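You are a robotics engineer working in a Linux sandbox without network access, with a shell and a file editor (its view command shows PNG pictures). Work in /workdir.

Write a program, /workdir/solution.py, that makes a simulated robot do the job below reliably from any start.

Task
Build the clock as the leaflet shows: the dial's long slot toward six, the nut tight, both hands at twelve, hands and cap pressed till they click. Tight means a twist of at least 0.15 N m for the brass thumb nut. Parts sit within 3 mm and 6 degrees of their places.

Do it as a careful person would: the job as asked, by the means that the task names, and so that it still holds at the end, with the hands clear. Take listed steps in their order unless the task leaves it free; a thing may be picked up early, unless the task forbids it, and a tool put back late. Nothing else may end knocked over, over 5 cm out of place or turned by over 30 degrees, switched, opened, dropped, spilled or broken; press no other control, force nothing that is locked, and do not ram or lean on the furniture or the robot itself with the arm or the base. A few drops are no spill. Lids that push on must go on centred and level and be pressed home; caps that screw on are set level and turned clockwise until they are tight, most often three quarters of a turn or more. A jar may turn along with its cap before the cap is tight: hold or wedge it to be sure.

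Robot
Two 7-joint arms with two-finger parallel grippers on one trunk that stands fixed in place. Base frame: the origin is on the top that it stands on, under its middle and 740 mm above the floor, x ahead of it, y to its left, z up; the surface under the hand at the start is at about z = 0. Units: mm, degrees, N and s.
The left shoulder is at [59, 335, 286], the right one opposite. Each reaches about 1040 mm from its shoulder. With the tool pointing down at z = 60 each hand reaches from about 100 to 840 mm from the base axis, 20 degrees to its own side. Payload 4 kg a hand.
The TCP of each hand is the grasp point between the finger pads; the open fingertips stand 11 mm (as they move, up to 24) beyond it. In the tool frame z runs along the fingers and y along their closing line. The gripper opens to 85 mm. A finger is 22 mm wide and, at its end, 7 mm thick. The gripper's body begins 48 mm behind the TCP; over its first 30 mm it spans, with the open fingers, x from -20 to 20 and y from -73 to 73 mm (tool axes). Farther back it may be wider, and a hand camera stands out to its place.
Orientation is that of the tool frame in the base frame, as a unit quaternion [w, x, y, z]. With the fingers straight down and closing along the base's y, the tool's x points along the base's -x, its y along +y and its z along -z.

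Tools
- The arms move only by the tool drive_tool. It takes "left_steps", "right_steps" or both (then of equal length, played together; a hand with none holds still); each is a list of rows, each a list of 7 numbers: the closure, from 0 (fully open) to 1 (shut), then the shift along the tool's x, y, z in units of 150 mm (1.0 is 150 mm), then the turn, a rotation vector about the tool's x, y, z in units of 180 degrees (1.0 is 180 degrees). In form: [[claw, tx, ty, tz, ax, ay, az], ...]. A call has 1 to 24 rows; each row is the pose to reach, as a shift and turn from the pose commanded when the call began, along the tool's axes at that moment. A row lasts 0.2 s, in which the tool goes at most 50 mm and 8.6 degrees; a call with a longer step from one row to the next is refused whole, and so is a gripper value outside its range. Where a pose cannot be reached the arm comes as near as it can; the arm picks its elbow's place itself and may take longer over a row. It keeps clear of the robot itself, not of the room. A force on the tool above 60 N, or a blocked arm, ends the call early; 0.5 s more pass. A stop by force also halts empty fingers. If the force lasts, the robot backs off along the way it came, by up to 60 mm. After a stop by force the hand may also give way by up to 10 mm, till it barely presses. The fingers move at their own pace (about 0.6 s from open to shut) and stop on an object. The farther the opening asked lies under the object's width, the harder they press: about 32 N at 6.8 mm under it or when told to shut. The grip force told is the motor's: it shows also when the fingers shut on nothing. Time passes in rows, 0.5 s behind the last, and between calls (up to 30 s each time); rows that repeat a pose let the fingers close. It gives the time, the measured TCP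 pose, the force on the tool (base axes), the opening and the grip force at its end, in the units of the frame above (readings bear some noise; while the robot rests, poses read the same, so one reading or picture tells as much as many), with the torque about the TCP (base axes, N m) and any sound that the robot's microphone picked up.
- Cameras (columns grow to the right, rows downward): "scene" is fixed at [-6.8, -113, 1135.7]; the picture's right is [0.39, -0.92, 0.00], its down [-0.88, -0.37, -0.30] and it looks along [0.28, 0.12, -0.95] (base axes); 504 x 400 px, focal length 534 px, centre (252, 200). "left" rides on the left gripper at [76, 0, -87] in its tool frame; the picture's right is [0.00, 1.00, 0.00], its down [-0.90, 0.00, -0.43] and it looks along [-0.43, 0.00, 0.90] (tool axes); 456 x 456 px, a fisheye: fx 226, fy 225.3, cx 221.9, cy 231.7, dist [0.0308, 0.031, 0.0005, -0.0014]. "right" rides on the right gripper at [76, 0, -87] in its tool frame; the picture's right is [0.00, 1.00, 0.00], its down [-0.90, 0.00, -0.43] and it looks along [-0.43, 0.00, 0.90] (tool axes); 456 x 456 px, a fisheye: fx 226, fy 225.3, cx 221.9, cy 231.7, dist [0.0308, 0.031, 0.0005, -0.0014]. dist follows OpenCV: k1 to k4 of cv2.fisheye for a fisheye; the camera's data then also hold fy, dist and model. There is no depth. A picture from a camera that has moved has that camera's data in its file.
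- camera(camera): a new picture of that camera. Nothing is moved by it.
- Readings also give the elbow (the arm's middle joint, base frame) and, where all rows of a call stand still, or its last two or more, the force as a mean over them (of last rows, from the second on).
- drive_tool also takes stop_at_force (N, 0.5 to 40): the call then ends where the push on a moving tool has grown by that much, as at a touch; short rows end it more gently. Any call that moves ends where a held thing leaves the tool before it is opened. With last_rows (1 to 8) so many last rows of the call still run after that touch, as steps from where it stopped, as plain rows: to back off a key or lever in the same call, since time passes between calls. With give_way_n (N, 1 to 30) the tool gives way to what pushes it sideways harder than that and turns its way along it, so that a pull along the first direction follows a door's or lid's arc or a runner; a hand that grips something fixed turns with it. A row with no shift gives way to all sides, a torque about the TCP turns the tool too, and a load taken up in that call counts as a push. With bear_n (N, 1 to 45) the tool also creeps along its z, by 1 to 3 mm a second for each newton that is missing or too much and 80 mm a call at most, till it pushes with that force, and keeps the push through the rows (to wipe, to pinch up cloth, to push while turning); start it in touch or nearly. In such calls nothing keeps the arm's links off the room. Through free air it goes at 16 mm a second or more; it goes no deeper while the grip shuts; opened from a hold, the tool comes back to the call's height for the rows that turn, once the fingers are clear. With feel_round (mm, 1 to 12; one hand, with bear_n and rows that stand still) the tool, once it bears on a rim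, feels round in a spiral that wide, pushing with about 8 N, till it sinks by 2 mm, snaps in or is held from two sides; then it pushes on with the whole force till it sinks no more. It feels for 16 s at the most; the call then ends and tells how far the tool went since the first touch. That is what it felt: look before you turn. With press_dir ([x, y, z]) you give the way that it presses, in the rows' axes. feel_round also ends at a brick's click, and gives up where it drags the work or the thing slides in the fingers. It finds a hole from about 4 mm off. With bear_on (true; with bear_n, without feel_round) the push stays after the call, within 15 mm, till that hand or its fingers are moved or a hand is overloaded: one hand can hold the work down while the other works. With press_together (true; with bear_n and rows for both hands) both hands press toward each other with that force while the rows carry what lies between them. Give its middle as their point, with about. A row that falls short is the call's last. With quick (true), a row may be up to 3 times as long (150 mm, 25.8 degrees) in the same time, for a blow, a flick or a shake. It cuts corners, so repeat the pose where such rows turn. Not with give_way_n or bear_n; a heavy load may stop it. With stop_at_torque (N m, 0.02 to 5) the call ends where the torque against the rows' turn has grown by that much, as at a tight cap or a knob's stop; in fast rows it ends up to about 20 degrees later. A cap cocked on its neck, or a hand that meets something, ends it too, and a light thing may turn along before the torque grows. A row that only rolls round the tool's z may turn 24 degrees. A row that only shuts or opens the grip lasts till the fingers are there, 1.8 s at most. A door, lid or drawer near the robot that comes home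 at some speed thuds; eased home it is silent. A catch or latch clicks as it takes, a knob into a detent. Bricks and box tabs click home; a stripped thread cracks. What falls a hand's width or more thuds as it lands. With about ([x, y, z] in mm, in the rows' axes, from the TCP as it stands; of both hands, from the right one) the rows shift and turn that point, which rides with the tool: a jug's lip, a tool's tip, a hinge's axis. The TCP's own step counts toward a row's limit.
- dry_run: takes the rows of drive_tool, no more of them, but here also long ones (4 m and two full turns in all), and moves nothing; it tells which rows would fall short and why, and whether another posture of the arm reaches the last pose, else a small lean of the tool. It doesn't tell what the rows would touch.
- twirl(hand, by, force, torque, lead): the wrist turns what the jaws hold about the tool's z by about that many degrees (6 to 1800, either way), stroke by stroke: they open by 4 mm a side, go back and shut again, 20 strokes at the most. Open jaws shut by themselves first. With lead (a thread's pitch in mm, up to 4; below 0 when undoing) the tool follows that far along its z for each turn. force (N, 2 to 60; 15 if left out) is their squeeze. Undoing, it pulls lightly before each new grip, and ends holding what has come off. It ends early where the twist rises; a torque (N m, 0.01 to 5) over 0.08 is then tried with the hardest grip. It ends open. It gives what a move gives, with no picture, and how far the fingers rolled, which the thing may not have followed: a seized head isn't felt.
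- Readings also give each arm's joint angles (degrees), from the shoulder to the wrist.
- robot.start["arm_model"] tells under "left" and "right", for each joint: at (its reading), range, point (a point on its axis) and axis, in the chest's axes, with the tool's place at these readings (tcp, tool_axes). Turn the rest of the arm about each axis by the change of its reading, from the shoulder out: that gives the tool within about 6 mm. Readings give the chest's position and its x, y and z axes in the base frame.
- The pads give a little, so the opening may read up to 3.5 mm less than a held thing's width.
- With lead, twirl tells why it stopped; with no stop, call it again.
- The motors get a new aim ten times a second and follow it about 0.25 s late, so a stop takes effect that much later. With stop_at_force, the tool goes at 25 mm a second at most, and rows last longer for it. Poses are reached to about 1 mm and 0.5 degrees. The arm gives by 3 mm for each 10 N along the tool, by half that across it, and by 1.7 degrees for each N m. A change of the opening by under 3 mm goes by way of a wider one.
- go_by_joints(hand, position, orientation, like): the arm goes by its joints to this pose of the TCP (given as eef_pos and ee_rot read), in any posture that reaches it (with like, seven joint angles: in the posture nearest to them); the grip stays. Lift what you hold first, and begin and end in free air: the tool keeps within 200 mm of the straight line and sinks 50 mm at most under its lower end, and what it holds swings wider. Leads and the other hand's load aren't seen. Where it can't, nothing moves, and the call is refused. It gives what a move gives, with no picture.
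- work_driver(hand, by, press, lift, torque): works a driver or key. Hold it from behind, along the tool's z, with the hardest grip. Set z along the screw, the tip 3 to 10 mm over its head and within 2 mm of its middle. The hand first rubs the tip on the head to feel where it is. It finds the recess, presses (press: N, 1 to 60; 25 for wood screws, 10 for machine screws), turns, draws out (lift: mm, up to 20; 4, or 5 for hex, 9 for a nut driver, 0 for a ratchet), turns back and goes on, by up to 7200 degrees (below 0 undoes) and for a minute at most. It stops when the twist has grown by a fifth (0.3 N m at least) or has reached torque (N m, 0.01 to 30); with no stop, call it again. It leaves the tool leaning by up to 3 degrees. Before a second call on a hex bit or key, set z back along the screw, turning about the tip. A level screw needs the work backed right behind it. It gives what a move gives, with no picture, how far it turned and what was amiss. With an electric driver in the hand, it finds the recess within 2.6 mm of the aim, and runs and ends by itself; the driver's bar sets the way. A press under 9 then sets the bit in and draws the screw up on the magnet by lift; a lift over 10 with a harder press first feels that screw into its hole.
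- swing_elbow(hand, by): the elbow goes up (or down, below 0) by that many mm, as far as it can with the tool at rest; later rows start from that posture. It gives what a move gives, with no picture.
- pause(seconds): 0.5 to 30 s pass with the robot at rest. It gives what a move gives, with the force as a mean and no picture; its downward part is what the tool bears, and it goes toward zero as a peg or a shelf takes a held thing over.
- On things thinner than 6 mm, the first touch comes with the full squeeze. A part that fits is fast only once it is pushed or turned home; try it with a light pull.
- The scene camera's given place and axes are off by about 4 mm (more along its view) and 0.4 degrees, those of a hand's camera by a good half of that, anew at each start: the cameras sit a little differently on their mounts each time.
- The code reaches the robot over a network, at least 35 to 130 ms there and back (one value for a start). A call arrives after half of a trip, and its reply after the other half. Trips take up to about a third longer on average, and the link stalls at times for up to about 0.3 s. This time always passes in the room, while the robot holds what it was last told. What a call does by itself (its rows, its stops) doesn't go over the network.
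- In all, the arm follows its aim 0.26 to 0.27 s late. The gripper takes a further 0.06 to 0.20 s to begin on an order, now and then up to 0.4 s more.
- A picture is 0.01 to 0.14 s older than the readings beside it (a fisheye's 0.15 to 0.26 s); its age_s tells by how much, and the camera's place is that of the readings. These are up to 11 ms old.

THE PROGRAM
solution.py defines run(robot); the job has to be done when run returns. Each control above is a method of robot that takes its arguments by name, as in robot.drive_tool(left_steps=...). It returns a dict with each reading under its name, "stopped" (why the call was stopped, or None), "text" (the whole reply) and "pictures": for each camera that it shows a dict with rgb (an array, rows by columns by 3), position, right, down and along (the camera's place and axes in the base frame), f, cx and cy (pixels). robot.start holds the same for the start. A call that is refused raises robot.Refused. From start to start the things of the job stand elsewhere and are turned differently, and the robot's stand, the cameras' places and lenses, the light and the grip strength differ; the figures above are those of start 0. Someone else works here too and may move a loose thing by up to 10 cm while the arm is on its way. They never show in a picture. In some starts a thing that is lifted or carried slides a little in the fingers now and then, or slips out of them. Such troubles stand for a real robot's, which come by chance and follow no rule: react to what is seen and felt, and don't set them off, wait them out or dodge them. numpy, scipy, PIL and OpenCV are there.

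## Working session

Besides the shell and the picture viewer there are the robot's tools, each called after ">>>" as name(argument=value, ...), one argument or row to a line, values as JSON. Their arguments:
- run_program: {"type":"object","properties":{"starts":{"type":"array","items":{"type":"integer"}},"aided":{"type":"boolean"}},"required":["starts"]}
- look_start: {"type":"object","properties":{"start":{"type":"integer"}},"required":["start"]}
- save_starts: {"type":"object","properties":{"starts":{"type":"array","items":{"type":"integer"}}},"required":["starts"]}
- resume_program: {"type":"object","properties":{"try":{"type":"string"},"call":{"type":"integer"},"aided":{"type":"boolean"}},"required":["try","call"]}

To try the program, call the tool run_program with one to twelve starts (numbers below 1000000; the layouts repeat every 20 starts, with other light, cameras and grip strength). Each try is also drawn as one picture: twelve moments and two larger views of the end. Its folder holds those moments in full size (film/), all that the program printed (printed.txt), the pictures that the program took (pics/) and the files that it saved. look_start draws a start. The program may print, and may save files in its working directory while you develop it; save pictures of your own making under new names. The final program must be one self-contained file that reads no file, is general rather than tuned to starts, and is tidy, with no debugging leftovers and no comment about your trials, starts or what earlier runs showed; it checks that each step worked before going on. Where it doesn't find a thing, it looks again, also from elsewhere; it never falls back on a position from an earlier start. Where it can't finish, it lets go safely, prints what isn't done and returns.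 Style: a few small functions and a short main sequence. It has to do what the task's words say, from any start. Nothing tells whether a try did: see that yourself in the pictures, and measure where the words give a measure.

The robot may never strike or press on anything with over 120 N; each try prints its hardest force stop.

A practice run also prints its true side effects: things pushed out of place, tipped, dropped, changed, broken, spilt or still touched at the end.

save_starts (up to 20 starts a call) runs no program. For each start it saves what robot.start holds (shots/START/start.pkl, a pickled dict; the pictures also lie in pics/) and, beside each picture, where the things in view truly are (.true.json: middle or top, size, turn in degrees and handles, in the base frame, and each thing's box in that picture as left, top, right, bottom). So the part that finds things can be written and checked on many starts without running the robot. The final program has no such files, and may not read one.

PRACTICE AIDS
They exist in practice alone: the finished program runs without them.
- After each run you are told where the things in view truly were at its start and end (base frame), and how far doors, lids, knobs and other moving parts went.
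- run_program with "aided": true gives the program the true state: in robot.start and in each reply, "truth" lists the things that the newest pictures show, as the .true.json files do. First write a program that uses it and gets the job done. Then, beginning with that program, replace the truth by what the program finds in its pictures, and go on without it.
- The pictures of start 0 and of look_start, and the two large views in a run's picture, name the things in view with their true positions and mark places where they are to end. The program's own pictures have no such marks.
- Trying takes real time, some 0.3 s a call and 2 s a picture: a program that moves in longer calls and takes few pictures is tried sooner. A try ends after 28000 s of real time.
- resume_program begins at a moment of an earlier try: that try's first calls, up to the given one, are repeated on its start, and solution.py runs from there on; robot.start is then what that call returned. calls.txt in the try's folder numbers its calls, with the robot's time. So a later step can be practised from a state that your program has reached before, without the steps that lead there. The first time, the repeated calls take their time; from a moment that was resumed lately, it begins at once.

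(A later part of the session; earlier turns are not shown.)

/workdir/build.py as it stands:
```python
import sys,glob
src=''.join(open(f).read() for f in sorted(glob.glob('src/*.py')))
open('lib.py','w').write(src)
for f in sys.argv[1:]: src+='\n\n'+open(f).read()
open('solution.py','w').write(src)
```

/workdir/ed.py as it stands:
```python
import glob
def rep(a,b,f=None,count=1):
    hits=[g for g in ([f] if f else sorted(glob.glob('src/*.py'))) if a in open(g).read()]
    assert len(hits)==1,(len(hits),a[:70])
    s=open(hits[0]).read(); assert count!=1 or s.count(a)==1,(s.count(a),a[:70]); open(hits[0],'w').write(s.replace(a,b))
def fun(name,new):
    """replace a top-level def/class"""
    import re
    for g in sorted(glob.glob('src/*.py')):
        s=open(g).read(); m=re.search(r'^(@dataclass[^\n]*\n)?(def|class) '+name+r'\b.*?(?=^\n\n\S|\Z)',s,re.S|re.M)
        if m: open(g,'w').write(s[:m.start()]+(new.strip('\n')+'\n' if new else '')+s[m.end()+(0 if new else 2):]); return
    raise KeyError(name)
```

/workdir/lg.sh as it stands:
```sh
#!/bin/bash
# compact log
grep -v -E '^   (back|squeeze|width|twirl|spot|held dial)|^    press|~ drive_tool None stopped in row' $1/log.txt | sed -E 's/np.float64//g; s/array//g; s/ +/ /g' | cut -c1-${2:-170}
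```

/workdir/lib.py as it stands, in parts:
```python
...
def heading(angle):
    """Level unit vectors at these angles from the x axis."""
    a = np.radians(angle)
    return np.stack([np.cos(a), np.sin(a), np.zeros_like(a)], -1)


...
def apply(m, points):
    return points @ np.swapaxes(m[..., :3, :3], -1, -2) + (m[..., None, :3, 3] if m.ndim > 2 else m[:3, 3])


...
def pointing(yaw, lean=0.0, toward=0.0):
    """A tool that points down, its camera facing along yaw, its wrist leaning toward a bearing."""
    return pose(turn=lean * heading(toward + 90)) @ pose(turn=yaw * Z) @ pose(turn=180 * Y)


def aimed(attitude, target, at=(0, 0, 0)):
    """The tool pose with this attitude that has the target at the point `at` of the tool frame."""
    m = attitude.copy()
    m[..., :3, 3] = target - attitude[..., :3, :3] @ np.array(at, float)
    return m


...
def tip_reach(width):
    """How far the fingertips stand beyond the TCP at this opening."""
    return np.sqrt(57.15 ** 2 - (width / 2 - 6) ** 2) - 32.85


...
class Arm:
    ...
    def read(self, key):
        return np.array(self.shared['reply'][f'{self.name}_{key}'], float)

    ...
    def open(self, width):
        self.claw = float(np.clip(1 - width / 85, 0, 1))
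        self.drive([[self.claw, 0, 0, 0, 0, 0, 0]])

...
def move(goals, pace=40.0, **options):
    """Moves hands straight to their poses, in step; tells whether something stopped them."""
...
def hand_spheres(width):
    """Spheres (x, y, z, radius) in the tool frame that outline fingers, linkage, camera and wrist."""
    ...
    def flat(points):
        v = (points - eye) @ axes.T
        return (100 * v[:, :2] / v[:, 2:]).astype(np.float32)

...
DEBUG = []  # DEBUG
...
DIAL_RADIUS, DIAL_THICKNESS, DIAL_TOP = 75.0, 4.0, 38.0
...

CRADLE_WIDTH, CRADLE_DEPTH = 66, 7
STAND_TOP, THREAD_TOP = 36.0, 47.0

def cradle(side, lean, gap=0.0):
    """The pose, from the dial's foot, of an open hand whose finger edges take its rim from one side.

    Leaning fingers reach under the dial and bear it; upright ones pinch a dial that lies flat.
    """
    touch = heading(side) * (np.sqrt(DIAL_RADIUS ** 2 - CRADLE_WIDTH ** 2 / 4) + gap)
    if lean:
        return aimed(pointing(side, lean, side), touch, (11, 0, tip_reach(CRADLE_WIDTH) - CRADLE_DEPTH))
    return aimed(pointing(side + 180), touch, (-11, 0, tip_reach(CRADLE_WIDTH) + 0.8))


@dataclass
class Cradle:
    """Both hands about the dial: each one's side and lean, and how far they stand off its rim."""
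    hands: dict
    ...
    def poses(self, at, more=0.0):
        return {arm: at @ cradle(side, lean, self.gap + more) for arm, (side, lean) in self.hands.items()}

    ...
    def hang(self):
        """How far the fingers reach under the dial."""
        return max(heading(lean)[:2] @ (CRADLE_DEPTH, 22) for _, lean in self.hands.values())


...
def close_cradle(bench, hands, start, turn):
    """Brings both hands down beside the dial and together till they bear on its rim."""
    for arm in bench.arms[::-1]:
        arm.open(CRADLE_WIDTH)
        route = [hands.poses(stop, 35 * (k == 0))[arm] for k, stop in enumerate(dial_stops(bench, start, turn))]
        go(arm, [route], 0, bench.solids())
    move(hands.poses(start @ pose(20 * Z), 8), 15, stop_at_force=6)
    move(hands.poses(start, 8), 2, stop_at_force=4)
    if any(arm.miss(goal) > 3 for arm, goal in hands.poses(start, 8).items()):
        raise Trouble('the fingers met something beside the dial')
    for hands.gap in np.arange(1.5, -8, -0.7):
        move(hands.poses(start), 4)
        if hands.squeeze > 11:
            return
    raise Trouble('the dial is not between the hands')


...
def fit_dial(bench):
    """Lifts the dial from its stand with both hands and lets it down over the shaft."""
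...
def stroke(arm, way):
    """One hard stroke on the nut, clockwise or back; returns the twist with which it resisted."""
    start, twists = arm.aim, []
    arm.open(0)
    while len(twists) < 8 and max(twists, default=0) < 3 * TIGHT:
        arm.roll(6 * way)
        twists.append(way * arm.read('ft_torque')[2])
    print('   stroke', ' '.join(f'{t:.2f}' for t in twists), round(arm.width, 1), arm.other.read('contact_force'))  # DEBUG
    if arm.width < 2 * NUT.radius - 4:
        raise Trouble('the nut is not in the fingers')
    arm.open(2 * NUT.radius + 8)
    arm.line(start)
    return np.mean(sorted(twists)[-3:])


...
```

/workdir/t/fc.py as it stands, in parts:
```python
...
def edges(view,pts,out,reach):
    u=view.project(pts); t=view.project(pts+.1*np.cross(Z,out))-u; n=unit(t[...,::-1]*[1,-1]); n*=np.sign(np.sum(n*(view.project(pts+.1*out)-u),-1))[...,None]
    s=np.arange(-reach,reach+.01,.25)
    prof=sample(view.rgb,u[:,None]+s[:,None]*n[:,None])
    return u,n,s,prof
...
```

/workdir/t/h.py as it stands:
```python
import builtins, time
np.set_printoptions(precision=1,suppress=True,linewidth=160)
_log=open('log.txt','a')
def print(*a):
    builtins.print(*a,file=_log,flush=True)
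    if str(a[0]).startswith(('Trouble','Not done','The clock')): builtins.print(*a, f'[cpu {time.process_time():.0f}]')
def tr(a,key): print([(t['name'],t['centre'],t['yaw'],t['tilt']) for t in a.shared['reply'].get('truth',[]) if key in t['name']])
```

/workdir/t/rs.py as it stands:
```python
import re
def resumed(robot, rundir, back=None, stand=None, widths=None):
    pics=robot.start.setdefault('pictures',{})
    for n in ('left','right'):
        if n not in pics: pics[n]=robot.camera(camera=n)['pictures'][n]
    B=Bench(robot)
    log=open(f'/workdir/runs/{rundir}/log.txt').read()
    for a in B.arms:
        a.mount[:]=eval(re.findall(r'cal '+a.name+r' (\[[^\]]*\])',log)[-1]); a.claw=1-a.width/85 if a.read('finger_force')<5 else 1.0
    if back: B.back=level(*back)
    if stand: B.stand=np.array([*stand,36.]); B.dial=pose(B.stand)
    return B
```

>>> run_program(
  starts=[80,81,83,84,87,89,91,92,95],
)

```text
start 80: the program ran to its end; ended at 1280 s after 620 calls; force stops 0; side effects: none; picture: runs/045_start80/film.png
truly, at the start (base frame, mm): oak clock back middle [266.0, -74.0, 33.0], turned -98.0 degrees; orange glass bead middle [374.0, 392.0, 10.0], turned -69.0 degrees; green glass bead middle [417.0, 334.0, 10.0], turned 152.0 degrees; green glass bead middle [120.0, 146.0, 10.0], turned 112.0 degrees; blue glass bead middle [445.0, 139.0, 19.0], turned -90.0 degrees; green glass bead middle [209.0, 229.0, 10.0], turned 162.0 degrees; green glass bead middle [486.0, 57.0, 10.0], turned 160.0 degrees; blue glass bead middle [387.0, 271.0, 19.0], turned -90.0 degrees; green glass bead middle [208.0, 138.0, 10.0], turned 48.0 degrees; green glass bead middle [307.0, 329.0, 10.0], turned -13.0 degrees; blue glass bead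 middle [193.0, 288.0, 10.0], turned 42.0 degrees; green glass bead middle [247.0, 332.0, 10.0], turned 88.0 degrees; green glass bead middle [288.0, 391.0, 10.0], turned 4.0 degrees; sand dollar dial middle [413.0, -395.0, 38.0], turned -90.0 degrees; brass thumb nut middle [429.0, -253.0, 17.0], turned 113.0 degrees; short hour hand middle [363.0, -539.0, 3.0], turned 39.0 degrees
truly, at the end (base frame, mm): oak clock back middle [264.0, -74.0, 33.0], turned -99.0 degrees; orange glass bead middle [351.0, -88.0, 25.0], turned -168.0 degrees; green glass bead middle [288.0, -164.0, 25.0], turned 143.0 degrees; green glass bead middle [158.0, -107.0, 25.0], turned 134.0 degrees; blue glass bead middle [153.0, -56.0, 25.0], turned -54.0 degrees; green glass bead middle [329.0, -135.0, 25.0], turned -57.0 degrees; green glass bead middle [344.0, -36.0, 25.0], turned 180.0 degrees; blue glass bead middle [236.0, -171.0, 25.0], turned -174.0 degrees; green glass bead middle [189.0, -149.0, 25.0], turned -80.0 degrees; green glass bead middle [215.0, 21.0, 25.0], turned 8.0 degrees; blue glass bead middle [268.0, 26.0, 25.0], turned -40.0 degrees; green glass bead middle [314.0, 5.0, 25.0], turned 34.0 degrees; green glass bead middle [174.0, -9.0, 25.0], turned 129.0 degrees; sand dollar dial middle [251.0, -72.0, 36.0], turned -98.0 degrees; brass thumb nut middle [252.0, -72.0, 42.0], turned 109.0 degrees; short hour hand middle [272.0, -75.0, 51.0], turned -98.0 degrees
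The clock is built. [cpu 96]

start 81: the program ran to its end; ended at 1269 s after 657 calls; force stops 0; side effects: none; picture: runs/045_start81/film.png
truly, at the start (base frame, mm): oak clock back middle [364.0, -130.0, 33.0], turned -90.0 degrees; orange glass bead middle [281.0, 268.0, 10.0], turned -90.0 degrees; green glass bead middle [387.0, 330.0, 10.0], turned -101.0 degrees; green glass bead middle [502.0, 49.0, 10.0], turned 97.0 degrees; blue glass bead middle [290.0, 22.0, 10.0], turned 100.0 degrees; green glass bead middle [445.0, 299.0, 10.0], turned -24.0 degrees; green glass bead middle [487.0, 228.0, 10.0], turned -174.0 degrees; blue glass bead middle [493.0, 127.0, 10.0], turned 166.0 degrees; green glass bead middle [190.0, 117.0, 10.0], turned -33.0 degrees; green glass bead middle [398.0, 23.0, 10.0], turned 55.0 degrees; blue glass bead middle [332.0, 310.0, 10.0], turned -69.0 degrees; green glass bead middle [228.0, 144.0, 10.0], turned -100.0 degrees; green glass bead middle [260.0, 349.0, 10.0], turned 73.0 degrees; sand dollar dial middle [395.0, -438.0, 38.0], turned -92.0 degrees; brass thumb nut middle [367.0, -314.0, 17.0], turned -153.0 degrees; short hour hand middle [229.0, -595.0, 3.0], turned -55.0 degrees
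truly, at the end (base frame, mm): oak clock back middle [363.0, -128.0, 33.0], turned -91.0 degrees; orange glass bead middle [450.0, -130.0, 25.0], turned -1.0 degrees; green glass bead middle [299.0, -213.0, 25.0], turned 92.0 degrees; green glass bead middle [302.0, -40.0, 25.0], turned 56.0 degrees; blue glass bead middle [251.0, -126.0, 25.0], turned 37.0 degrees; green glass bead middle [402.0, -43.0, 25.0], turned -175.0 degrees; green glass bead middle [438.0, -80.0, 25.0], turned -144.0 degrees; blue glass bead middle [352.0, -27.0, 25.0], turned -108.0 degrees; green glass bead middle [435.0, -180.0, 25.0], turned -64.0 degrees; green glass bead middle [265.0, -76.0, 25.0], turned -66.0 degrees; blue glass bead middle [349.0, -228.0, 25.0], turned -175.0 degrees; green glass bead middle [399.0, -215.0, 25.0], turned -162.0 degrees; green glass bead middle [263.0, -176.0, 25.0], turned 147.0 degrees; sand dollar dial middle [350.0, -128.0, 36.0], turned -92.0 degrees; brass thumb nut middle [351.0, -128.0, 42.0], turned -127.0 degrees; short hour hand middle [372.0, -128.0, 51.0], turned -92.0 degrees
The clock is built. [cpu 100]

start 83: the program ran to its end; ended at 1295 s after 655 calls; force stops 0; side effects: none; picture: runs/045_start83/film.png
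truly, at the start (base frame, mm): oak clock back middle [364.0, -130.0, 33.0], turned -90.0 degrees; orange glass bead middle [285.0, 20.0, 10.0], turned 171.0 degrees; green glass bead middle [211.0, 302.0, 10.0], turned 0.0 degrees; green glass bead middle [402.0, 289.0, 10.0], turned -163.0 degrees; blue glass bead middle [298.0, 297.0, 10.0], turned -129.0 degrees; green glass bead middle [493.0, 83.0, 10.0], turned 169.0 degrees; green glass bead middle [482.0, 46.0, 10.0], turned -18.0 degrees; blue glass bead middle [387.0, 155.0, 19.0], turned 113.0 degrees; green glass bead middle [139.0, 97.0, 10.0], turned -29.0 degrees; green glass bead middle [347.0, 309.0, 10.0], turned 102.0 degrees; blue glass bead middle [430.0, 39.0, 10.0], turned 26.0 degrees; green glass bead middle [175.0, -102.0, 10.0], turned 9.0 degrees; green glass bead middle [178.0, -36.0, 10.0], turned -46.0 degrees; sand dollar dial middle [415.0, -437.0, 38.0], turned -89.0 degrees; brass thumb nut middle [354.0, -319.0, 17.0], turned 67.0 degrees; short hour hand middle [140.0, -456.0, 3.0], turned -47.0 degrees
truly, at the end (base frame, mm): oak clock back middle [364.0, -133.0, 33.0], turned -90.0 degrees; orange glass bead middle [451.0, -133.0, 25.0], turned 113.0 degrees; green glass bead middle [302.0, -219.0, 25.0], turned 120.0 degrees; green glass bead middle [302.0, -46.0, 25.0], turned 123.0 degrees; blue glass bead middle [251.0, -133.0, 25.0], turned -54.0 degrees; green glass bead middle [265.0, -84.0, 25.0], turned -42.0 degrees; green glass bead middle [438.0, -82.0, 25.0], turned -138.0 degrees; blue glass bead middle [352.0, -233.0, 25.0], turned -125.0 degrees; green glass bead middle [402.0, -46.0, 25.0], turned 28.0 degrees; green glass bead middle [265.0, -182.0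, 25.0], turned -28.0 degrees; blue glass bead middle [352.0, -33.0, 25.0], turned -156.0 degrees; green glass bead middle [401.0, -219.0, 25.0], turned 160.0 degrees; green glass bead middle [437.0, -183.0, 25.0], turned 179.0 degrees; sand dollar dial middle [352.0, -134.0, 36.0], turned -88.0 degrees; brass thumb nut middle [351.0, -133.0, 42.0], turned 97.0 degrees; short hour hand middle [372.0, -133.0, 51.0], turned -90.0 degrees
Trouble: the right hand cannot get there. [cpu 83]
The clock is built. [cpu 121]

start 84: the program ran to its end; ended at 1417 s after 702 calls; force stops 0; side effects: none; picture: runs/045_start84/film.png
truly, at the start (base frame, mm): oak clock back middle [314.0, -80.0, 33.0], turned -90.0 degrees; orange glass bead middle [138.0, 174.0, 10.0], turned 95.0 degrees; green glass bead middle [182.0, 75.0, 10.0], turned 146.0 degrees; green glass bead middle [95.0, -120.0, 10.0], turned 4.0 degrees; blue glass bead middle [169.0, 180.0, 9.0], turned 97.0 degrees; green glass bead middle [358.0, 74.0, 10.0], turned -65.0 degrees; green glass bead middle [137.0, 301.0, 10.0], turned 138.0 degrees; blue glass bead middle [359.0, 382.0, 10.0], turned -68.0 degrees; green glass bead middle [240.0, 331.0, 10.0], turned -124.0 degrees; green glass bead middle [299.0, 330.0, 10.0], turned -84.0 degrees; blue glass bead middle [144.0, 246.0, 10.0], turned 47.0 degrees; green glass bead middle [427.0, 73.0, 10.0], turned 118.0 degrees; green glass bead middle [115.0, 91.0, 10.0], turned 14.0 degrees; sand dollar dial middle [370.0, -376.0, 38.0], turned -90.0 degrees; brass thumb nut middle [323.0, -263.0, 17.0], turned -112.0 degrees; short hour hand middle [194.0, -511.0, 3.0], turned 99.0 degrees
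truly, at the end (base frame, mm): oak clock back middle [265.0, -48.0, 33.0], turned -90.0 degrees; orange glass bead middle [351.0, -48.0, 25.0], turned -114.0 degrees; green glass bead middle [202.0, 37.0, 25.0], turned 146.0 degrees; green glass bead middle [166.0, -98.0, 25.0], turned 80.0 degrees; blue glass bead middle [252.0, 52.0, 25.0], turned -128.0 degrees; green glass bead middle [340.0, -98.0, 25.0], turned -20.0 degrees; green glass bead middle [202.0, -134.0, 25.0], turned -157.0 degrees; blue glass bead middle [152.0, -49.0, 25.0], turned 77.0 degrees; green glass bead middle [339.0, 2.0, 25.0], turned 176.0 degrees; green glass bead middle [302.0, 39.0, 25.0], turned -113.0 degrees; blue glass bead middle [252.0, -148.0, 25.0], turned 166.0 degrees; green glass bead middle [303.0, -134.0, 25.0], turned 72.0 degrees; green glass bead middle [166.0, 1.0, 25.0], turned 179.0 degrees; sand dollar dial middle [252.0, -49.0, 36.0], turned -90.0 degrees; brass thumb nut middle [252.0, -48.0, 42.0], turned -131.0 degrees; short hour hand middle [273.0, -48.0, 51.0], turned -90.0 degrees
The clock is built. [cpu 117]

start 87: the program ran to its end; ended at 1318 s after 678 calls; force stops 0; side effects: none; picture: runs/045_start87/film.png
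truly, at the start (base frame, mm): oak clock back middle [364.0, -180.0, 33.0], turned -90.0 degrees; orange glass bead middle [399.0, 226.0, 10.0], turned -86.0 degrees; green glass bead middle [494.0, 242.0, 10.0], turned -143.0 degrees; green glass bead middle [453.0, 278.0, 10.0], turned 84.0 degrees; blue glass bead middle [202.0, -20.0, 10.0], turned -146.0 degrees; green glass bead middle [183.0, -169.0, 10.0], turned -50.0 degrees; green glass bead middle [309.0, -32.0, 10.0], turned -99.0 degrees; blue glass bead middle [254.0, 214.0, 10.0], turned -176.0 degrees; green glass bead middle [245.0, -21.0, 10.0], turned -105.0 degrees; green glass bead middle [188.0, 58.0, 10.0], turned 102.0 degrees; blue glass bead middle [362.0, 290.0, 10.0], turned 75.0 degrees; green glass bead middle [286.0, 252.0, 10.0], turned -129.0 degrees; green glass bead middle [183.0, -85.0, 10.0], turned 84.0 degrees; sand dollar dial middle [413.0, -495.0, 38.0], turned -90.0 degrees; brass thumb nut middle [472.0, -376.0, 17.0], turned -45.0 degrees; short hour hand middle [308.0, -595.0, 15.0], turned 180.0 degrees
truly, at the end (base frame, mm): oak clock back middle [364.0, -181.0, 33.0], turned -90.0 degrees; orange glass bead middle [452.0, -181.0, 25.0], turned -160.0 degrees; green glass bead middle [301.0, -268.0, 25.0], turned -84.0 degrees; green glass bead middle [402.0, -94.0, 25.0], turned -65.0 degrees; blue glass bead middle [352.0, -82.0, 25.0], turned 123.0 degrees; green glass bead middle [401.0, -268.0, 25.0], turned -170.0 degrees; green glass bead middle [302.0, -94.0, 25.0], turned -98.0 degrees; blue glass bead middle [252.0, -180.0, 25.0], turned -102.0 degrees; green glass bead middle [266.0, -131.0, 25.0], turned 150.0 degrees; green glass bead middle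 [265.0, -230.0, 25.0], turned -33.0 degrees; blue glass bead middle [352.0, -282.0, 25.0], turned 1.0 degrees; green glass bead middle [438.0, -132.0, 25.0], turned 66.0 degrees; green glass bead middle [438.0, -231.0, 25.0], turned -81.0 degrees; sand dollar dial middle [352.0, -181.0, 36.0], turned -91.0 degrees; brass thumb nut middle [352.0, -181.0, 42.0], turned -24.0 degrees; long minute hand middle [384.0, -181.0, 58.0], turned -90.0 degrees
The clock is built. [cpu 115]

start 89: the program ran to its end; ended at 1450 s after 802 calls; force stops 0; side effects: none; picture: runs/045_start89/film.png
truly, at the start (base frame, mm): oak clock back middle [364.0, -130.0, 33.0], turned -90.0 degrees; orange glass bead middle [197.0, 205.0, 10.0], turned -125.0 degrees; green glass bead middle [442.0, 46.0, 10.0], turned 55.0 degrees; green glass bead middle [176.0, -165.0, 10.0], turned -58.0 degrees; blue glass bead middle [254.0, 22.0, 10.0], turned -102.0 degrees; green glass bead middle [255.0, 278.0, 10.0], turned -17.0 degrees; green glass bead middle [167.0, 60.0, 10.0], turned -149.0 degrees; blue glass bead middle [351.0, 298.0, 10.0], turned 30.0 degrees; green glass bead middle [205.0, 90.0, 10.0], turned -179.0 degrees; green glass bead middle [482.0, 318.0, 10.0], turned 87.0 degrees; blue glass bead middle [298.0, 345.0, 10.0], turned -173.0 degrees; green glass bead middle [386.0, 34.0, 10.0], turned 80.0 degrees; green glass bead middle [412.0, 294.0, 10.0], turned 113.0 degrees; sand dollar dial middle [410.0, -460.0, 38.0], turned -93.0 degrees; brass thumb nut middle [383.0, -369.0, 17.0], turned 38.0 degrees; short hour hand middle [279.0, -488.0, 15.0], turned 171.0 degrees
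truly, at the end (base frame, mm): oak clock back middle [362.0, -133.0, 33.0], turned -91.0 degrees; orange glass bead middle [450.0, -134.0, 25.0], turned 70.0 degrees; green glass bead middle [436.0, -84.0, 25.0], turned 175.0 degrees; green glass bead middle [398.0, -220.0, 25.0], turned -14.0 degrees; blue glass bead middle [348.0, -233.0, 25.0], turned -27.0 degrees; green glass bead middle [264.0, -82.0, 25.0], turned -138.0 degrees; green glass bead middle [301.0, -45.0, 25.0], turned 106.0 degrees; blue glass bead middle [250.0, -131.0, 25.0], turned -136.0 degrees; green glass bead middle [263.0, -181.0, 25.0], turned -136.0 degrees; green glass bead middle [436.0, -185.0, 25.0], turned 41.0 degrees; blue glass bead middle [351.0, -33.0, 25.0], turned 96.0 degrees; green glass bead middle [298.0, -218.0, 25.0], turned 48.0 degrees; green glass bead middle [400.0, -47.0, 25.0], turned -8.0 degrees; sand dollar dial middle [349.0, -133.0, 36.0], turned -92.0 degrees; brass thumb nut middle [350.0, -133.0, 42.0], turned 76.0 degrees; short hour hand middle [371.0, -133.0, 51.0], turned -91.0 degrees
Trouble: the cap does not go over its shaft. [cpu 99]
The clock is built. [cpu 109]

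start 91: the program ran to its end; ended at 1493 s after 746 calls; force stops 0; side effects: none; picture: runs/045_start91/film.png
truly, at the start (base frame, mm): oak clock back middle [364.0, -80.0, 33.0], turned -90.0 degrees; orange glass bead middle [402.0, 68.0, 10.0], turned 1.0 degrees; green glass bead middle [364.0, 70.0, 10.0], turned 140.0 degrees; green glass bead middle [323.0, 318.0, 10.0], turned 179.0 degrees; blue glass bead middle [490.0, 365.0, 10.0], turned -179.0 degrees; green glass bead middle [243.0, 94.0, 10.0], turned -166.0 degrees; green glass bead middle [389.0, 393.0, 10.0], turned -113.0 degrees; blue glass bead middle [119.0, 248.0, 10.0], turned -75.0 degrees; green glass bead middle [277.0, 347.0, 10.0], turned 145.0 degrees; green glass bead middle [494.0, 230.0, 10.0], turned -159.0 degrees; blue glass bead middle [207.0, 248.0, 10.0], turned 107.0 degrees; green glass bead middle [496.0, 162.0, 10.0], turned -142.0 degrees; green glass bead middle [185.0, 20.0, 10.0], turned 18.0 degrees; sand dollar dial middle [408.0, -387.0, 38.0], turned -88.0 degrees; brass thumb nut middle [462.0, -287.0, 17.0], turned -55.0 degrees; short hour hand middle [320.0, -562.0, 3.0], turned 86.0 degrees
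truly, at the end (base frame, mm): oak clock back middle [362.0, -79.0, 33.0], turned -91.0 degrees; orange glass bead middle [450.0, -82.0, 25.0], turned -135.0 degrees; green glass bead middle [402.0, 5.0, 25.0], turned -70.0 degrees; green glass bead middle [302.0, 9.0, 25.0], turned -168.0 degrees; blue glass bead middle [352.0, 20.0, 25.0], turned -90.0 degrees; green glass bead middle [437.0, -32.0, 25.0], turned 147.0 degrees; green glass bead middle [398.0, -167.0, 25.0], turned 143.0 degrees; blue glass bead middle [347.0, -179.0, 25.0], turned 18.0 degrees; green glass bead middle [265.0, -27.0, 25.0], turned 174.0 degrees; green glass bead middle [297.0, -165.0, 25.0], turned -101.0 degrees; blue glass bead middle [250.0, -76.0, 25.0], turned 120.0 degrees; green glass bead middle [262.0, -127.0, 25.0], turned 65.0 degrees; green glass bead middle [434.0, -131.0, 25.0], turned -58.0 degrees; sand dollar dial middle [349.0, -80.0, 36.0], turned -92.0 degrees; brass thumb nut middle [350.0, -79.0, 42.0], turned -84.0 degrees; short hour hand middle [371.0, -79.0, 51.0], turned -91.0 degrees
Trouble: the nut slipped in the fingers. [cpu 22]
Trouble: the hour hand is not in the fingers. [cpu 87]
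The clock is built. [cpu 137]

start 92: the program ran to its end; ended at 1444 s after 701 calls; force stops 0; side effects: none; picture: runs/045_start92/film.png
truly, at the start (base frame, mm): oak clock back middle [367.0, -25.0, 33.0], turned -90.0 degrees; orange glass bead middle [237.0, 141.0, 10.0], turned 28.0 degrees; green glass bead middle [492.0, 232.0, 10.0], turned -75.0 degrees; green glass bead middle [271.0, 189.0, 19.0], turned -90.0 degrees; blue glass bead middle [261.0, 374.0, 10.0], turned 149.0 degrees; green glass bead middle [190.0, 36.0, 10.0], turned -173.0 degrees; green glass bead middle [188.0, 116.0, 10.0], turned 144.0 degrees; blue glass bead middle [202.0, 335.0, 10.0], turned 88.0 degrees; green glass bead middle [331.0, 395.0, 10.0], turned 177.0 degrees; green glass bead middle [392.0, 381.0, 10.0], turned -139.0 degrees; blue glass bead middle [176.0, 210.0, 10.0], turned 74.0 degrees; green glass bead middle [193.0, 262.0, 10.0], turned 126.0 degrees; green glass bead middle [147.0, -83.0, 10.0], turned -90.0 degrees; sand dollar dial middle [413.0, -345.0, 38.0], turned -90.0 degrees; brass thumb nut middle [400.0, -189.0, 12.0], turned -172.0 degrees; short hour hand middle [351.0, -478.0, 3.0], turned 68.0 degrees
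truly, at the end (base frame, mm): oak clock back middle [366.0, -27.0, 33.0], turned -90.0 degrees; orange glass bead middle [453.0, -28.0, 25.0], turned 132.0 degrees; green glass bead middle [440.0, 23.0, 25.0], turned -44.0 degrees; green glass bead middle [304.0, -113.0, 25.0], turned -30.0 degrees; blue glass bead middle [354.0, 73.0, 25.0], turned 29.0 degrees; green glass bead middle [267.0, -76.0, 25.0], turned 111.0 degrees; green glass bead middle [403.0, -114.0, 25.0], turned 144.0 degrees; blue glass bead middle [353.0, -128.0, 25.0], turned 43.0 degrees; green glass bead middle [267.0, 23.0, 25.0], turned -15.0 degrees; green glass bead middle [440.0, -77.0, 25.0], turned -111.0 degrees; blue glass bead middle [254.0, -27.0, 25.0], turned -105.0 degrees; green glass bead middle [304.0, 59.0, 25.0], turned 51.0 degrees; green glass bead middle [404.0, 59.0, 25.0], turned -131.0 degrees; sand dollar dial middle [354.0, -26.0, 36.0], turned -92.0 degrees; brass thumb nut middle [354.0, -27.0, 42.0], turned 134.0 degrees; short hour hand middle [375.0, -27.0, 51.0], turned -90.0 degrees
Trouble: the green bead is not in the fingers. [cpu 75]
The clock is built. [cpu 122]

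start 95: the program ran to its end; ended at 467 s after 249 calls; force stops 0; side effects: none; picture: runs/045_start95/film.png
truly, at the start (base frame, mm): oak clock back middle [364.0, -230.0, 33.0], turned -90.0 degrees; orange glass bead middle [513.0, -40.0, 9.0], turned 64.0 degrees; green glass bead middle [445.0, 227.0, 10.0], turned -81.0 degrees; green glass bead middle [254.0, -74.0, 10.0], turned -102.0 degrees; blue glass bead middle [190.0, 54.0, 10.0], turned -18.0 degrees; green glass bead middle [303.0, 236.0, 10.0], turned 166.0 degrees; green glass bead middle [412.0, -72.0, 10.0], turned 140.0 degrees; blue glass bead middle [463.0, -73.0, 10.0], turned 72.0 degrees; green glass bead middle [52.0, 93.0, 10.0], turned 59.0 degrees; green glass bead middle [490.0, 20.0, 10.0], turned -148.0 degrees; blue glass bead middle [212.0, 197.0, 10.0], turned -13.0 degrees; green glass bead middle [352.0, 165.0, 10.0], turned -31.0 degrees; green glass bead middle [139.0, -259.0, 10.0], turned 82.0 degrees; sand dollar dial middle [413.0, -545.0, 38.0], turned -90.0 degrees; brass thumb nut middle [400.0, -389.0, 12.0], turned -172.0 degrees; short hour hand middle [293.0, -656.0, 10.0], turned -178.0 degrees
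truly, at the end (base frame, mm): oak clock back middle [364.0, -230.0, 33.0], turned -90.0 degrees; orange glass bead middle [513.0, -40.0, 9.0], turned 64.0 degrees; green glass bead middle [445.0, 227.0, 10.0], turned -81.0 degrees; green glass bead middle [254.0, -74.0, 10.0], turned -102.0 degrees; blue glass bead middle [190.0, 54.0, 10.0], turned -18.0 degrees; green glass bead middle [303.0, 236.0, 10.0], turned 166.0 degrees; green glass bead middle [412.0, -72.0, 10.0], turned 140.0 degrees; blue glass bead middle [463.0, -73.0, 10.0], turned 72.0 degrees; green glass bead middle [52.0, 93.0, 10.0], turned 59.0 degrees; green glass bead middle [490.0, 20.0, 10.0], turned -148.0 degrees; blue glass bead middle [212.0, 197.0, 10.0], turned -13.0 degrees; green glass bead middle [352.0, 165.0, 10.0], turned -31.0 degrees; green glass bead middle [139.0, -259.0, 10.0], turned 82.0 degrees; sand dollar dial middle [421.0, -602.0, 27.0], turned -86.0 degrees; brass thumb nut middle [400.0, -387.0, 12.0], turned -172.0 degrees; short hour hand middle [292.0, -654.0, 10.0], turned -178.0 degrees
Trouble: the dial is not between the hands. [cpu 13]
Trouble: the hands have no room beside the dial. [cpu 21]
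Trouble: the hands have no room beside the dial. [cpu 28]
Trouble: the hands have no room beside the dial. [cpu 37]
Trouble: the hands have no room beside the dial. [cpu 45]
Trouble: the hands have no room beside the dial. [cpu 54]
Trouble: the hands have no room beside the dial. [cpu 63]
Not done: the dial on the shaft, the long slot toward six, the nut on the thread, the nut tight, the orange bead at 12, the blue bead at 3, the blue bead at 6, the blue bead at 9, the green bead at 1, the green bead at 2, the green bead at 4, the green bead at 5, the green bead at 7, the green bead at 8, the green bead at 10, the green bead at 11, the hour hand, the minute hand, the cap. [cpu 63]
```

```bash
cd /workdir; bash lg.sh runs/045_start95 200 | head -40; ls runs/045_start95 runs/045_start95/pics | head -60
```

```text
 cal right [-0.09, 0.9, 1.26, -0.43, 0.13, 0.01] [ 349.7 -229.8] -0.2 0.96 0.51
 cal left [1.93, 1.5, -1.81, -0.33, -0.05, -0.0] [ 351. -230.7] -0.1 0.9 0.53
== done finding the parts 77.7
 dial [ 412.2 -545.3 35.3] 0.2 0.5 0.79
 cradle [([105., 37.]), ([285., 15.])] -0.3290857305239001
Trouble: the dial is not between the hands.
 dial [ 420.2 -602. 25.3] 4.4 19.3 0.85
Trouble: the hands have no room beside the dial.
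 dial [ 420. -602. 24.8] 4.3 19.4 0.82
Trouble: the hands have no room beside the dial.
 dial [ 420.2 -602.1 24.3] 4.3 19.2 0.91
Trouble: the hands have no room beside the dial.
 dial [ 419.7 -602. 24.6] 4.4 18.9 0.76
Trouble: the hands have no room beside the dial.
 dial [ 419.8 -602.2 24.9] 4.4 19.6 0.78
Trouble: the hands have no room beside the dial.
 dial [ 420. -602.6 24.8] 4.4 19.2 0.83
Trouble: the hands have no room beside the dial.
Not done: the dial on the shaft, the long slot toward six, the nut on the thread, the nut tight, the orange bead at 12, the blue bead at 3, the blue bead at 6, the blue bead at 9, the green bead at 1,
runs/045_start95:
calls.txt
film
film.png
log.txt
pics
printed.txt
solution.py

runs/045_start95/pics:
000_left.json
000_left.png
000_right.json
000_right.png
000_scene.json
000_scene.png
006_left.json
006_left.png
009_left.json
009_left.png
011_left.json
011_left.png
014_left.json
014_left.png
019_right.json
019_right.png
021_right.json
021_right.png
024_right.json
024_right.png
026_right.json
026_right.png
030_right.json
030_right.png
032_right.json
032_right.png
034_right.json
034_right.png
038_right.json
038_right.png
040_right.json
040_right.png
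043_right.json
043_right.png
049_left.json
049_left.png
052_left.json
052_left.png
054_left.json
054_left.png
057_left.json
057_left.png
060_left.json
060_left.png
062_left.json
062_left.png
068_right.json
068_right.png
070_right.json
070_right.png
```

View /workdir/runs/045_start95/film.png

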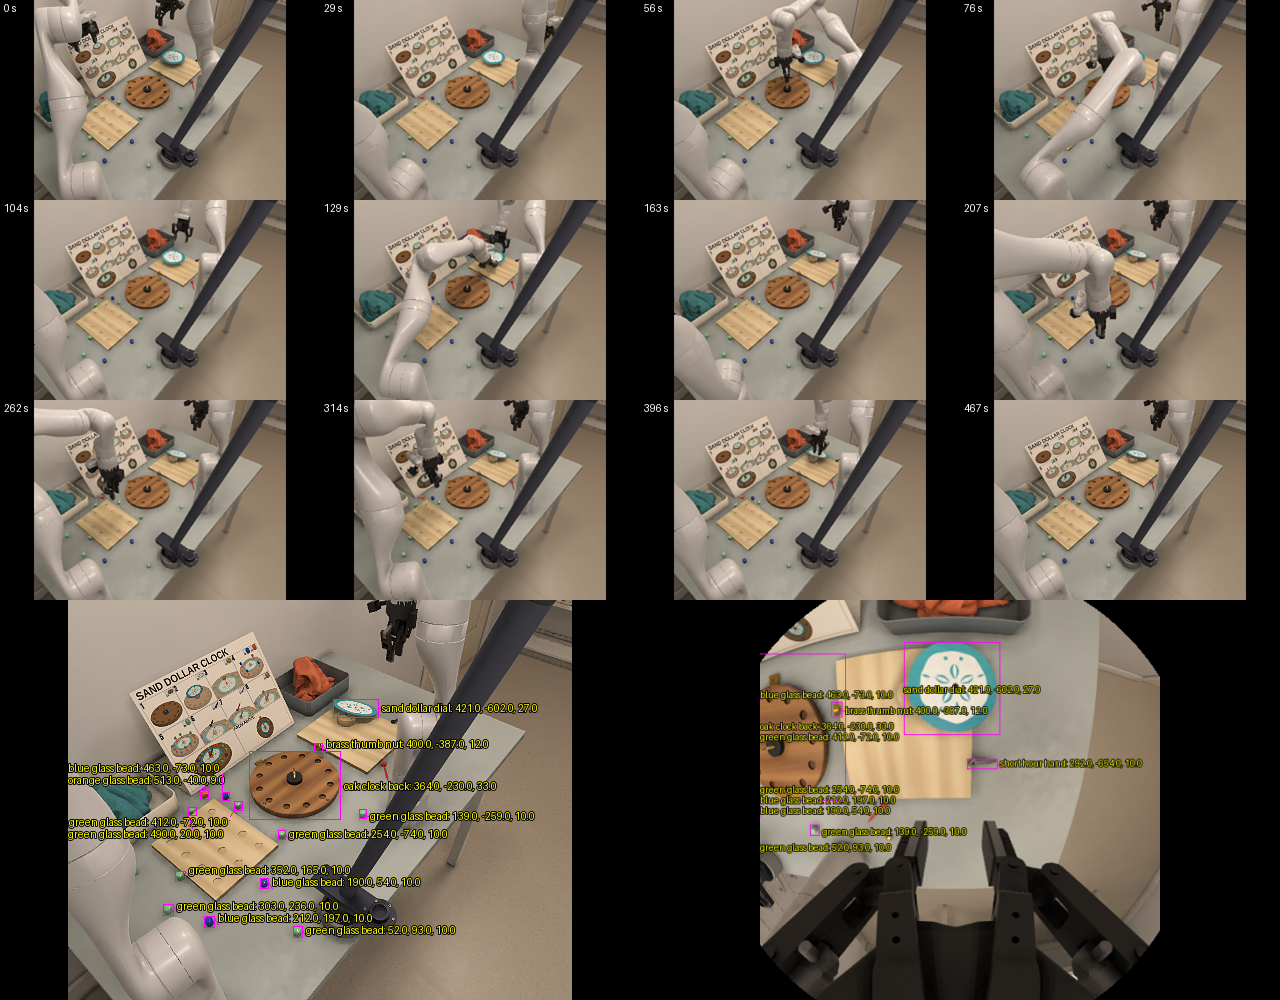

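```bash
cd /workdir && sed -n 66,100p runs/045_start95/calls.txt | cut -c1-220; grep -n -B3 -A3 'not between' runs/045_start95/log.txt | cut -c1-200; ls runs/045_start95/film
```

```text
66 120.6 s drive_tool
67 121.4 s drive_tool
68 122.2 s drive_tool
69 123.1 s drive_tool
70 123.9 s drive_tool
71 124.7 s drive_tool
72 125.6 s drive_tool
73 126.4 s drive_tool
74 127.4 s drive_tool
75 128.2 s drive_tool
76 129.1 s drive_tool
77 129.9 s drive_tool
78 130.8 s drive_tool
79 131.8 s drive_tool
80 132.8 s drive_tool
81 135.3 s drive_tool
82 138.6 s go_by_joints
83 139.8 s drive_tool
84 143.8 s go_by_joints
85 147.2 s go_by_joints
86 147.3 s camera
87 150.0 s drive_tool
88 150.1 s camera
89 155.2 s go_by_joints
90 155.3 s camera
91 158.3 s go_by_joints
92 158.4 s camera
93 162.2 s go_by_joints
94 163.4 s drive_tool
95 165.9 s drive_tool
96 166.0 s camera
97 168.8 s drive_tool
98 168.9 s camera
99 172.6 s go_by_joints
100 172.8 s camera
5-   spot (array([ 412., -546.,   36.]), np.float64(0.0)) 1.68
6-   dial [ 412.2 -545.3   35.3] 0.2 0.5 0.79
7-   cradle [array([105.,  37.]), array([285.,  15.])] -0.3290857305239001
8:Trouble: the dial is not between the hands.
9-   spot (array([ 428., -602.,    0.]), np.float64(0.0)) 1.01
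10-   spot (array([ 419. , -605.9,   21.9]), np.float64(24.0)) 1.73
11-   dial [ 420.2 -602.    25.3] 4.4 19.3 0.85
00_0s.png
01_29s.png
02_56s.png
03_76s.png
04_104s.png
05_129s.png
06_163s.png
07_207s.png
08_262s.png
09_314s.png
10_396s.png
11_467s.png
```

```bash
cd /workdir && sed -n 48,66p runs/045_start95/calls.txt | tr '\n' ';'; echo; for r in runs/045_*; do echo $r $(grep cradle $r/log.txt | sed 's/array//g') $(grep squeeze $r/log.txt | awk '{printf "%s ", $2}'); done; grep -h -A4 '   hold' runs/045_*/log.txt | grep -v '^--' | cut -c1-110 | head -45
```

```text
48 75.7 s drive_tool;49 75.8 s camera;50 77.7 s drive_tool;51 77.8 s camera;52 83.8 s go_by_joints;53 88.6 s go_by_joints;54 91.3 s drive_tool;55 91.4 s camera;56 93.7 s drive_tool;57 93.8 s camera;58 98.2 s drive_tool;59 103.7 s go_by_joints;60 104.9 s drive_tool;61 109.2 s go_by_joints;62 113.2 s go_by_joints;63 115.7 s drive_tool;64 118.5 s drive_tool;65 119.7 s drive_tool;66 120.6 s drive_tool;
runs/045_start80 cradle [([95., 15.]), ([275., 15.])] 20.0 9.9 13.0 11.5 11.7 13.5 14.1 12.3 12.4 11.0 10.0
runs/045_start81 cradle [([105., 15.]), ([285., 15.])] 1.5786747974090076 10.7 12.7 10.0 9.9 13.9 8.9 13.2 12.1 11.6 10.7
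runs/045_start83 cradle [([105., 15.]), ([285., 15.])] -1.0495561248827983 11.8 14.2 13.0 10.3 12.4 13.1 10.5 11.8 9.7 11.8
runs/045_start84 cradle [([105., 15.]), ([285., 15.])] -0.06867507588069088 12.1 13.0 11.6 11.3 10.4 14.6 11.9 12.3 10.8 12.1
runs/045_start87 cradle [([105., 22.]), ([285., 15.])] -0.31017464439312903 12.0 12.7 11.5 11.2 11.2 7.8 11.8 12.5 12.7 9.4
runs/045_start89 cradle [([105., 22.]), ([285., 15.])] 2.5422389725545713 8.2 9.5 11.3 11.8 11.3 10.5 10.2 11.6 12.3 11.7
runs/045_start91 cradle [([105., 15.]), ([285., 15.])] -2.5714978235426713 12.1 12.1 9.4 10.9 12.3 11.5 11.7 12.3 11.4 13.2
runs/045_start92 cradle [([95., 15.]), ([275., 15.])] -0.2488895988347508 11.1 12.1 9.5 11.9 13.6 11.9 11.3 11.5 13.2 13.4
runs/045_start95 cradle [([105., 37.]), ([285., 15.])] -0.3290857305239001
   hold left [ 23.  107.5  39.5] 50.0 [-0.2 -1.4 -1. ] [ 0.  -1.8 15.2]
   stroke 0.18 0.10 0.26 0.40 0.51 23.4 [ 0.7 -1.6 15.2]
   stroke 0.35 0.25 0.14 0.24 0.38 0.37 0.24 0.15 23.4 [ 0.6 -1.5 14.6]
   stroke 0.37 0.31 0.16 0.20 0.40 0.41 0.25 0.12 23.4 [ 0.3 -1.3 13.9]
   stroke 0.36 0.27 0.21 0.16 0.36 0.38 0.31 0.23 23.7 [ 0.  -1.9 14.8]
   hold left [  4.8 110.9  39.5] 50.0 [ 0.2 -1.9 -1. ] [-0.6 -2.1 15.1]
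   stroke 0.20 0.12 0.13 0.09 0.26 0.26 0.19 0.11 24.1 [-1.5 -2.6 14.2]
   stroke 0.27 0.23 0.14 0.06 0.18 0.28 0.22 0.10 24.1 [-0.9 -3.  15.1]
   stroke 0.23 0.20 0.11 0.06 0.17 0.26 0.17 0.14 23.8 [-0.8 -3.2 13.4]
   stroke 0.27 0.16 0.16 0.06 0.11 0.37 0.19 0.19 24.0 [-0.5 -2.8 14.7]
   hold left [  5.4 109.8  39.5] 50.0 [ 0. -0. -1.] [-1.5  3.3 15.3]
   stroke 0.20 0.16 0.06 0.04 0.06 0.22 0.17 0.07 24.3 [-1.8  2.7 15. ]
   stroke 0.25 0.19 0.05 0.04 0.05 0.17 0.16 0.09 24.1 [-1.7  2.3 14.4]
   stroke 0.20 0.19 0.11 0.05 0.06 0.25 0.16 0.05 24.0 [-1.3  2.9 15.3]
   stroke 0.21 0.15 0.12 0.09 -0.02 0.23 0.13 0.16 24.0 [-2.   2.9 14.5]
   hold right [   5.9 -109.8   39.5] 50.0 [-0.   0.3 -1. ] [ 1.5 -3.1 17. ]
   stroke 0.10 0.09 0.22 0.33 0.23 0.12 0.09 0.12 23.1 [-0.3 -2.5 16.8]
   stroke 0.15 0.03 0.09 0.30 0.21 0.12 0.07 0.14 23.3 [-0.6 -2.1 17.1]
   stroke 0.17 0.05 0.11 0.28 0.16 0.14 0.09 0.03 23.0 [-0.5 -1.5 17.3]
   stroke 0.16 0.05 0.07 0.29 0.19 0.10 0.07 0.04 23.3 [-1.2 -0.9 16.3]
   hold left [  3.  110.9  39.5] 50.0 [ 0.  -0.6 -0.9] [-2.1  4.3 16.7]
   stroke 0.13 0.24 0.39 0.41 0.28 0.08 -0.08 0.24 23.0 [-1.5  3.6 16.5]
   stroke 0.22 0.08 0.31 0.40 0.27 0.22 0.04 0.10 23.4 [-2.   3.1 16.6]
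   stroke 0.22 -0.01 0.30 0.37 0.22 0.25 0.06 0.31 23.2 [-1.7  2.9 17. ]
   stroke 0.22 0.12 0.19 0.38 0.29 0.15 0.06 0.18 23.1 [-1.2  2.9 16.5]
   hold left [  6.9 109.7  39.5] 50.0 [-0.2 -0.3 -0.9] [-0.6  4.  15.8]
   stroke 0.26 0.34 0.21 0.19 0.08 0.23 0.37 0.25 23.9 [-0.6  2.1 14. ]
   stroke 0.22 0.36 0.25 0.12 0.09 0.16 0.38 0.30 24.4 [-0.5  1.9 15.3]
   stroke 0.22 0.30 0.29 0.19 0.08 0.16 0.40 0.23 24.0 [ 0.1  0.9 15.8]
   stroke 0.16 0.36 0.23 0.17 0.13 0.18 0.30 0.30 23.9 [ 0.1  1.6 15.1]
   hold left [  5.3 110.8  39.5] 50.0 [ 0.  -0.1 -1. ] [-1.2  3.7 15.1]
   stroke 0.28 0.19 0.14 0.25 0.29 0.40 0.23 0.20 24.1 [-1.1  1.9 17. ]
   stroke 0.38 0.27 0.22 0.14 0.26 0.36 0.23 0.19 23.9 [-2.   2.8 16.3]
   stroke 0.42 0.27 0.26 0.14 0.22 0.45 0.29 0.16 24.4 [-1.6  2.6 16.2]
   stroke 0.41 0.28 0.21 0.08 0.21 0.37 0.35 0.25 24.1 [-2.3  0.6 16.5]
   hold left [  2.6 110.9  39.5] 50.0 [-0.2  0.4 -1.1] [-0.8  3.  17. ]
   stroke 0.14 0.05 0.08 0.18 0.21 0.15 0.12 0.03 23.5 [-0.9  2.1 15.6]
   stroke 0.18 0.10 0.02 0.14 0.25 0.15 0.09 0.04 23.4 [-0.8  2.1 16.1]
   stroke 0.18 0.11 0.05 0.15 0.27 0.19 0.12 0.07 23.6 [-0.3  2.4 16.6]
   stroke 0.18 0.14 0.08 0.11 0.23 0.15 0.14 0.05 23.8 [ 0.2  1.7 15.8]
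```

```bash
cd /workdir && cat > /tmp/e.py <<'EOF'
exec(open('ed.py').read())
fun('cradle','''
def cradle(side, lean, gap=0.0):
    """The pose, from the dial's foot, of an open hand that takes its rim from one side.

    Fingers that lean a little reach under the dial and bear it on their edges.  Along steeper ones it would
    ride up, so these press their corners on its rim.  Upright ones pinch a dial that lies flat.
    """
    touch, tip = heading(side) * (np.sqrt(DIAL_RADIUS ** 2 - CRADLE_WIDTH ** 2 / 4) + gap), tip_reach(CRADLE_WIDTH)
    if lean > 25:
        return aimed(pointing(side, lean, side), touch + 1.5 * Z, (11, 0, tip))
    if lean > 0:
        return aimed(pointing(side, lean, side), touch, (11, 0, tip - 7))
    return aimed(pointing(side + 180), touch, (-11, 0, tip + 0.8))
''')
rep("CRADLE_WIDTH, CRADLE_DEPTH = 66, 7","CRADLE_WIDTH = 66")
rep("""        return max(heading(lean)[:2] @ (CRADLE_DEPTH, 22) for _, lean in self.hands.values())""",
"""        tips = hand_spheres(CRADLE_WIDTH)[:, :3]
        return -min(apply(tool, tips)[:, 2].min() for tool in self.poses(np.eye(4)).values())""")
rep("""    for hands.gap in np.arange(1.5, -8, -0.7):
        move(hands.poses(start), 4)
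        if hands.squeeze > 11:
            return
""","""    for hands.gap in np.arange(1.5, -6, -0.7):
        move(hands.poses(start), 4)
        print('   closing', round(hands.gap, 1), round(hands.squeeze, 1), *[a.read('contact_force') for a in hands.hands])  # DEBUG
        if hands.squeeze > 11:
            return
    move(hands.poses(start, 22), 1)
""")
rep("np.mean(sorted(twists)[-3:])","np.mean(sorted(twists)[-2:])")
EOF
python3 -c "exec(open('/tmp/e.py').read())"; cat > t/e46.py <<'EOF'
def run(robot):
    B=resumed(robot,'045_start95',(351,-230.7,-0.1),(413,-545)); a=B.arms[0]
    global carry_dial
    c0=carry_dial
    def T():
        r=robot.camera(camera='right'); return [(t['centre'],t['tilt']) for t in r['truth'] if 'dial' in t['name']]
    def carry_dial(*x):
        print(T()); c0(*x)
    fit_dial(B); print(T())
EOF
python3 build.py t/h.py t/rs.py t/e46.py
```

```text
(no output)
```

>>> resume_program(
  try="045_start95",
  call=57,
  aided=true,
)

```text
start 95: the program ran to its end; ended at 195 s after 55 calls; force stops 0; side effects: none; picture: runs/046_start95/film.png
truly, at the start (base frame, mm): oak clock back middle [364.0, -230.0, 33.0], turned -90.0 degrees; orange glass bead middle [513.0, -40.0, 9.0], turned 64.0 degrees; green glass bead middle [445.0, 227.0, 10.0], turned -81.0 degrees; green glass bead middle [254.0, -74.0, 10.0], turned -102.0 degrees; blue glass bead middle [190.0, 54.0, 10.0], turned -18.0 degrees; green glass bead middle [303.0, 236.0, 10.0], turned 166.0 degrees; green glass bead middle [412.0, -72.0, 10.0], turned 140.0 degrees; blue glass bead middle [463.0, -73.0, 10.0], turned 72.0 degrees; green glass bead middle [52.0, 93.0, 10.0], turned 59.0 degrees; green glass bead middle [490.0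, 20.0, 10.0], turned -148.0 degrees; blue glass bead middle [212.0, 197.0, 10.0], turned -13.0 degrees; green glass bead middle [352.0, 165.0, 10.0], turned -31.0 degrees; green glass bead middle [139.0, -259.0, 10.0], turned 82.0 degrees; sand dollar dial middle [413.0, -545.0, 38.0], turned -90.0 degrees; brass thumb nut middle [400.0, -389.0, 12.0], turned -172.0 degrees; short hour hand middle [293.0, -656.0, 10.0], turned -178.0 degrees
truly, at the end (base frame, mm): oak clock back middle [364.0, -230.0, 33.0], turned -90.0 degrees; orange glass bead middle [513.0, -40.0, 9.0], turned 64.0 degrees; green glass bead middle [445.0, 227.0, 10.0], turned -81.0 degrees; green glass bead middle [254.0, -74.0, 10.0], turned -102.0 degrees; blue glass bead middle [190.0, 54.0, 10.0], turned -18.0 degrees; green glass bead middle [303.0, 236.0, 10.0], turned 166.0 degrees; green glass bead middle [412.0, -72.0, 10.0], turned 140.0 degrees; blue glass bead middle [463.0, -73.0, 10.0], turned 72.0 degrees; green glass bead middle [52.0, 93.0, 10.0], turned 59.0 degrees; green glass bead middle [490.0, 20.0, 10.0], turned -148.0 degrees; blue glass bead middle [212.0, 197.0, 10.0], turned -13.0 degrees; green glass bead middle [352.0, 165.0, 10.0], turned -31.0 degrees; green glass bead middle [139.0, -259.0, 10.0], turned 82.0 degrees; sand dollar dial middle [351.0, -229.0, 36.0], turned -90.0 degrees; brass thumb nut middle [400.0, -389.0, 12.0], turned -171.0 degrees; short hour hand middle [293.0, -656.0, 10.0], turned -178.0 degrees
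```

```bash
cd /workdir && cut -c1-150 runs/046_start95/log.txt | sed 's/array//g'
```

```text
   spot (([ 413., -545.,   36.]), np.float64(0.0)) 1.85
   dial [ 412.2 -545.4   35.6] 0.2 0.2 0.92
   cradle [([105.,  37.]), ([285.,  15.])] -0.3328683133943571
   closing 1.5 -0.2 [ 0.5 -0.2  0.1] [ 0.  -0.1  0.5]
   closing 0.8 -1.3 [ 0.6 -0.1 -0.1] [-0.4  1.   0.5]
   closing 0.1 -0.3 [-0.3  0.2 -1.2] [-1.   0.3  0.2]
   closing -0.6 -0.4 [ 0.7 -0.4  0.5] [ 0.2 -0.1  0.1]
   closing -1.3 0.2 [ 0.1 -0.2  0.1] [-0.4 -0.5  0.1]
   closing -2.0 0.7 [ 0.3 -0.1  0.1] [ 0.3 -0.8 -0.7]
   closing -2.7 5.6 [-1.8  3.2 -0.2] [ 1.1 -1.8 -1. ]
   closing -3.4 7.5 [-0.9  3.1 -0.6] [ 1.9 -3.9 -0.7]
   closing -4.1 11.2 [-2.7  5.2  0.3] [ 2.1 -5.1 -0.2]
[([413.0, -546.0, 38.0], 1)]
   squeeze 8.3
[([412.0, -545.0, 82.0], 1)]
   squeeze 11.1
[([412.0, -545.0, 92.0], 1)]
   squeeze 12.9
   squeeze 9.8
   squeeze 11.1
   squeeze 10.9
   squeeze 12.6
   squeeze 11.6
[([352.0, -230.0, 91.0], 2)]
   squeeze 11.3
[([352.0, -230.0, 88.0], 2)]
   squeeze 9.7
   held dial [-0.   0.3 -0.5] [-1.2 -1.8  0.8] 0.53
   back [ 350.8 -230.5] -0.1 0.88
   lower [0. 0.] -0.4 (([-1.3,  2.8]), ([-1.8,  6.1, -0.6])) (([ 0.9, -3.1]), ([ 3.1, -6.2, -1. ]))
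     ~ drive_tool None stopped in row 9 (left hand): the force on the tool changed by as much
   spot (([ 350.6, -229.6,   36. ]), np.float64(0.0)) 1.66
   dial [ 349.9 -229.9   33.1] 0.3 0.5 0.9
   back [ 350.3 -230.3] -0.1 0.75
[([351.0, -229.0, 36.0], 0)]
```

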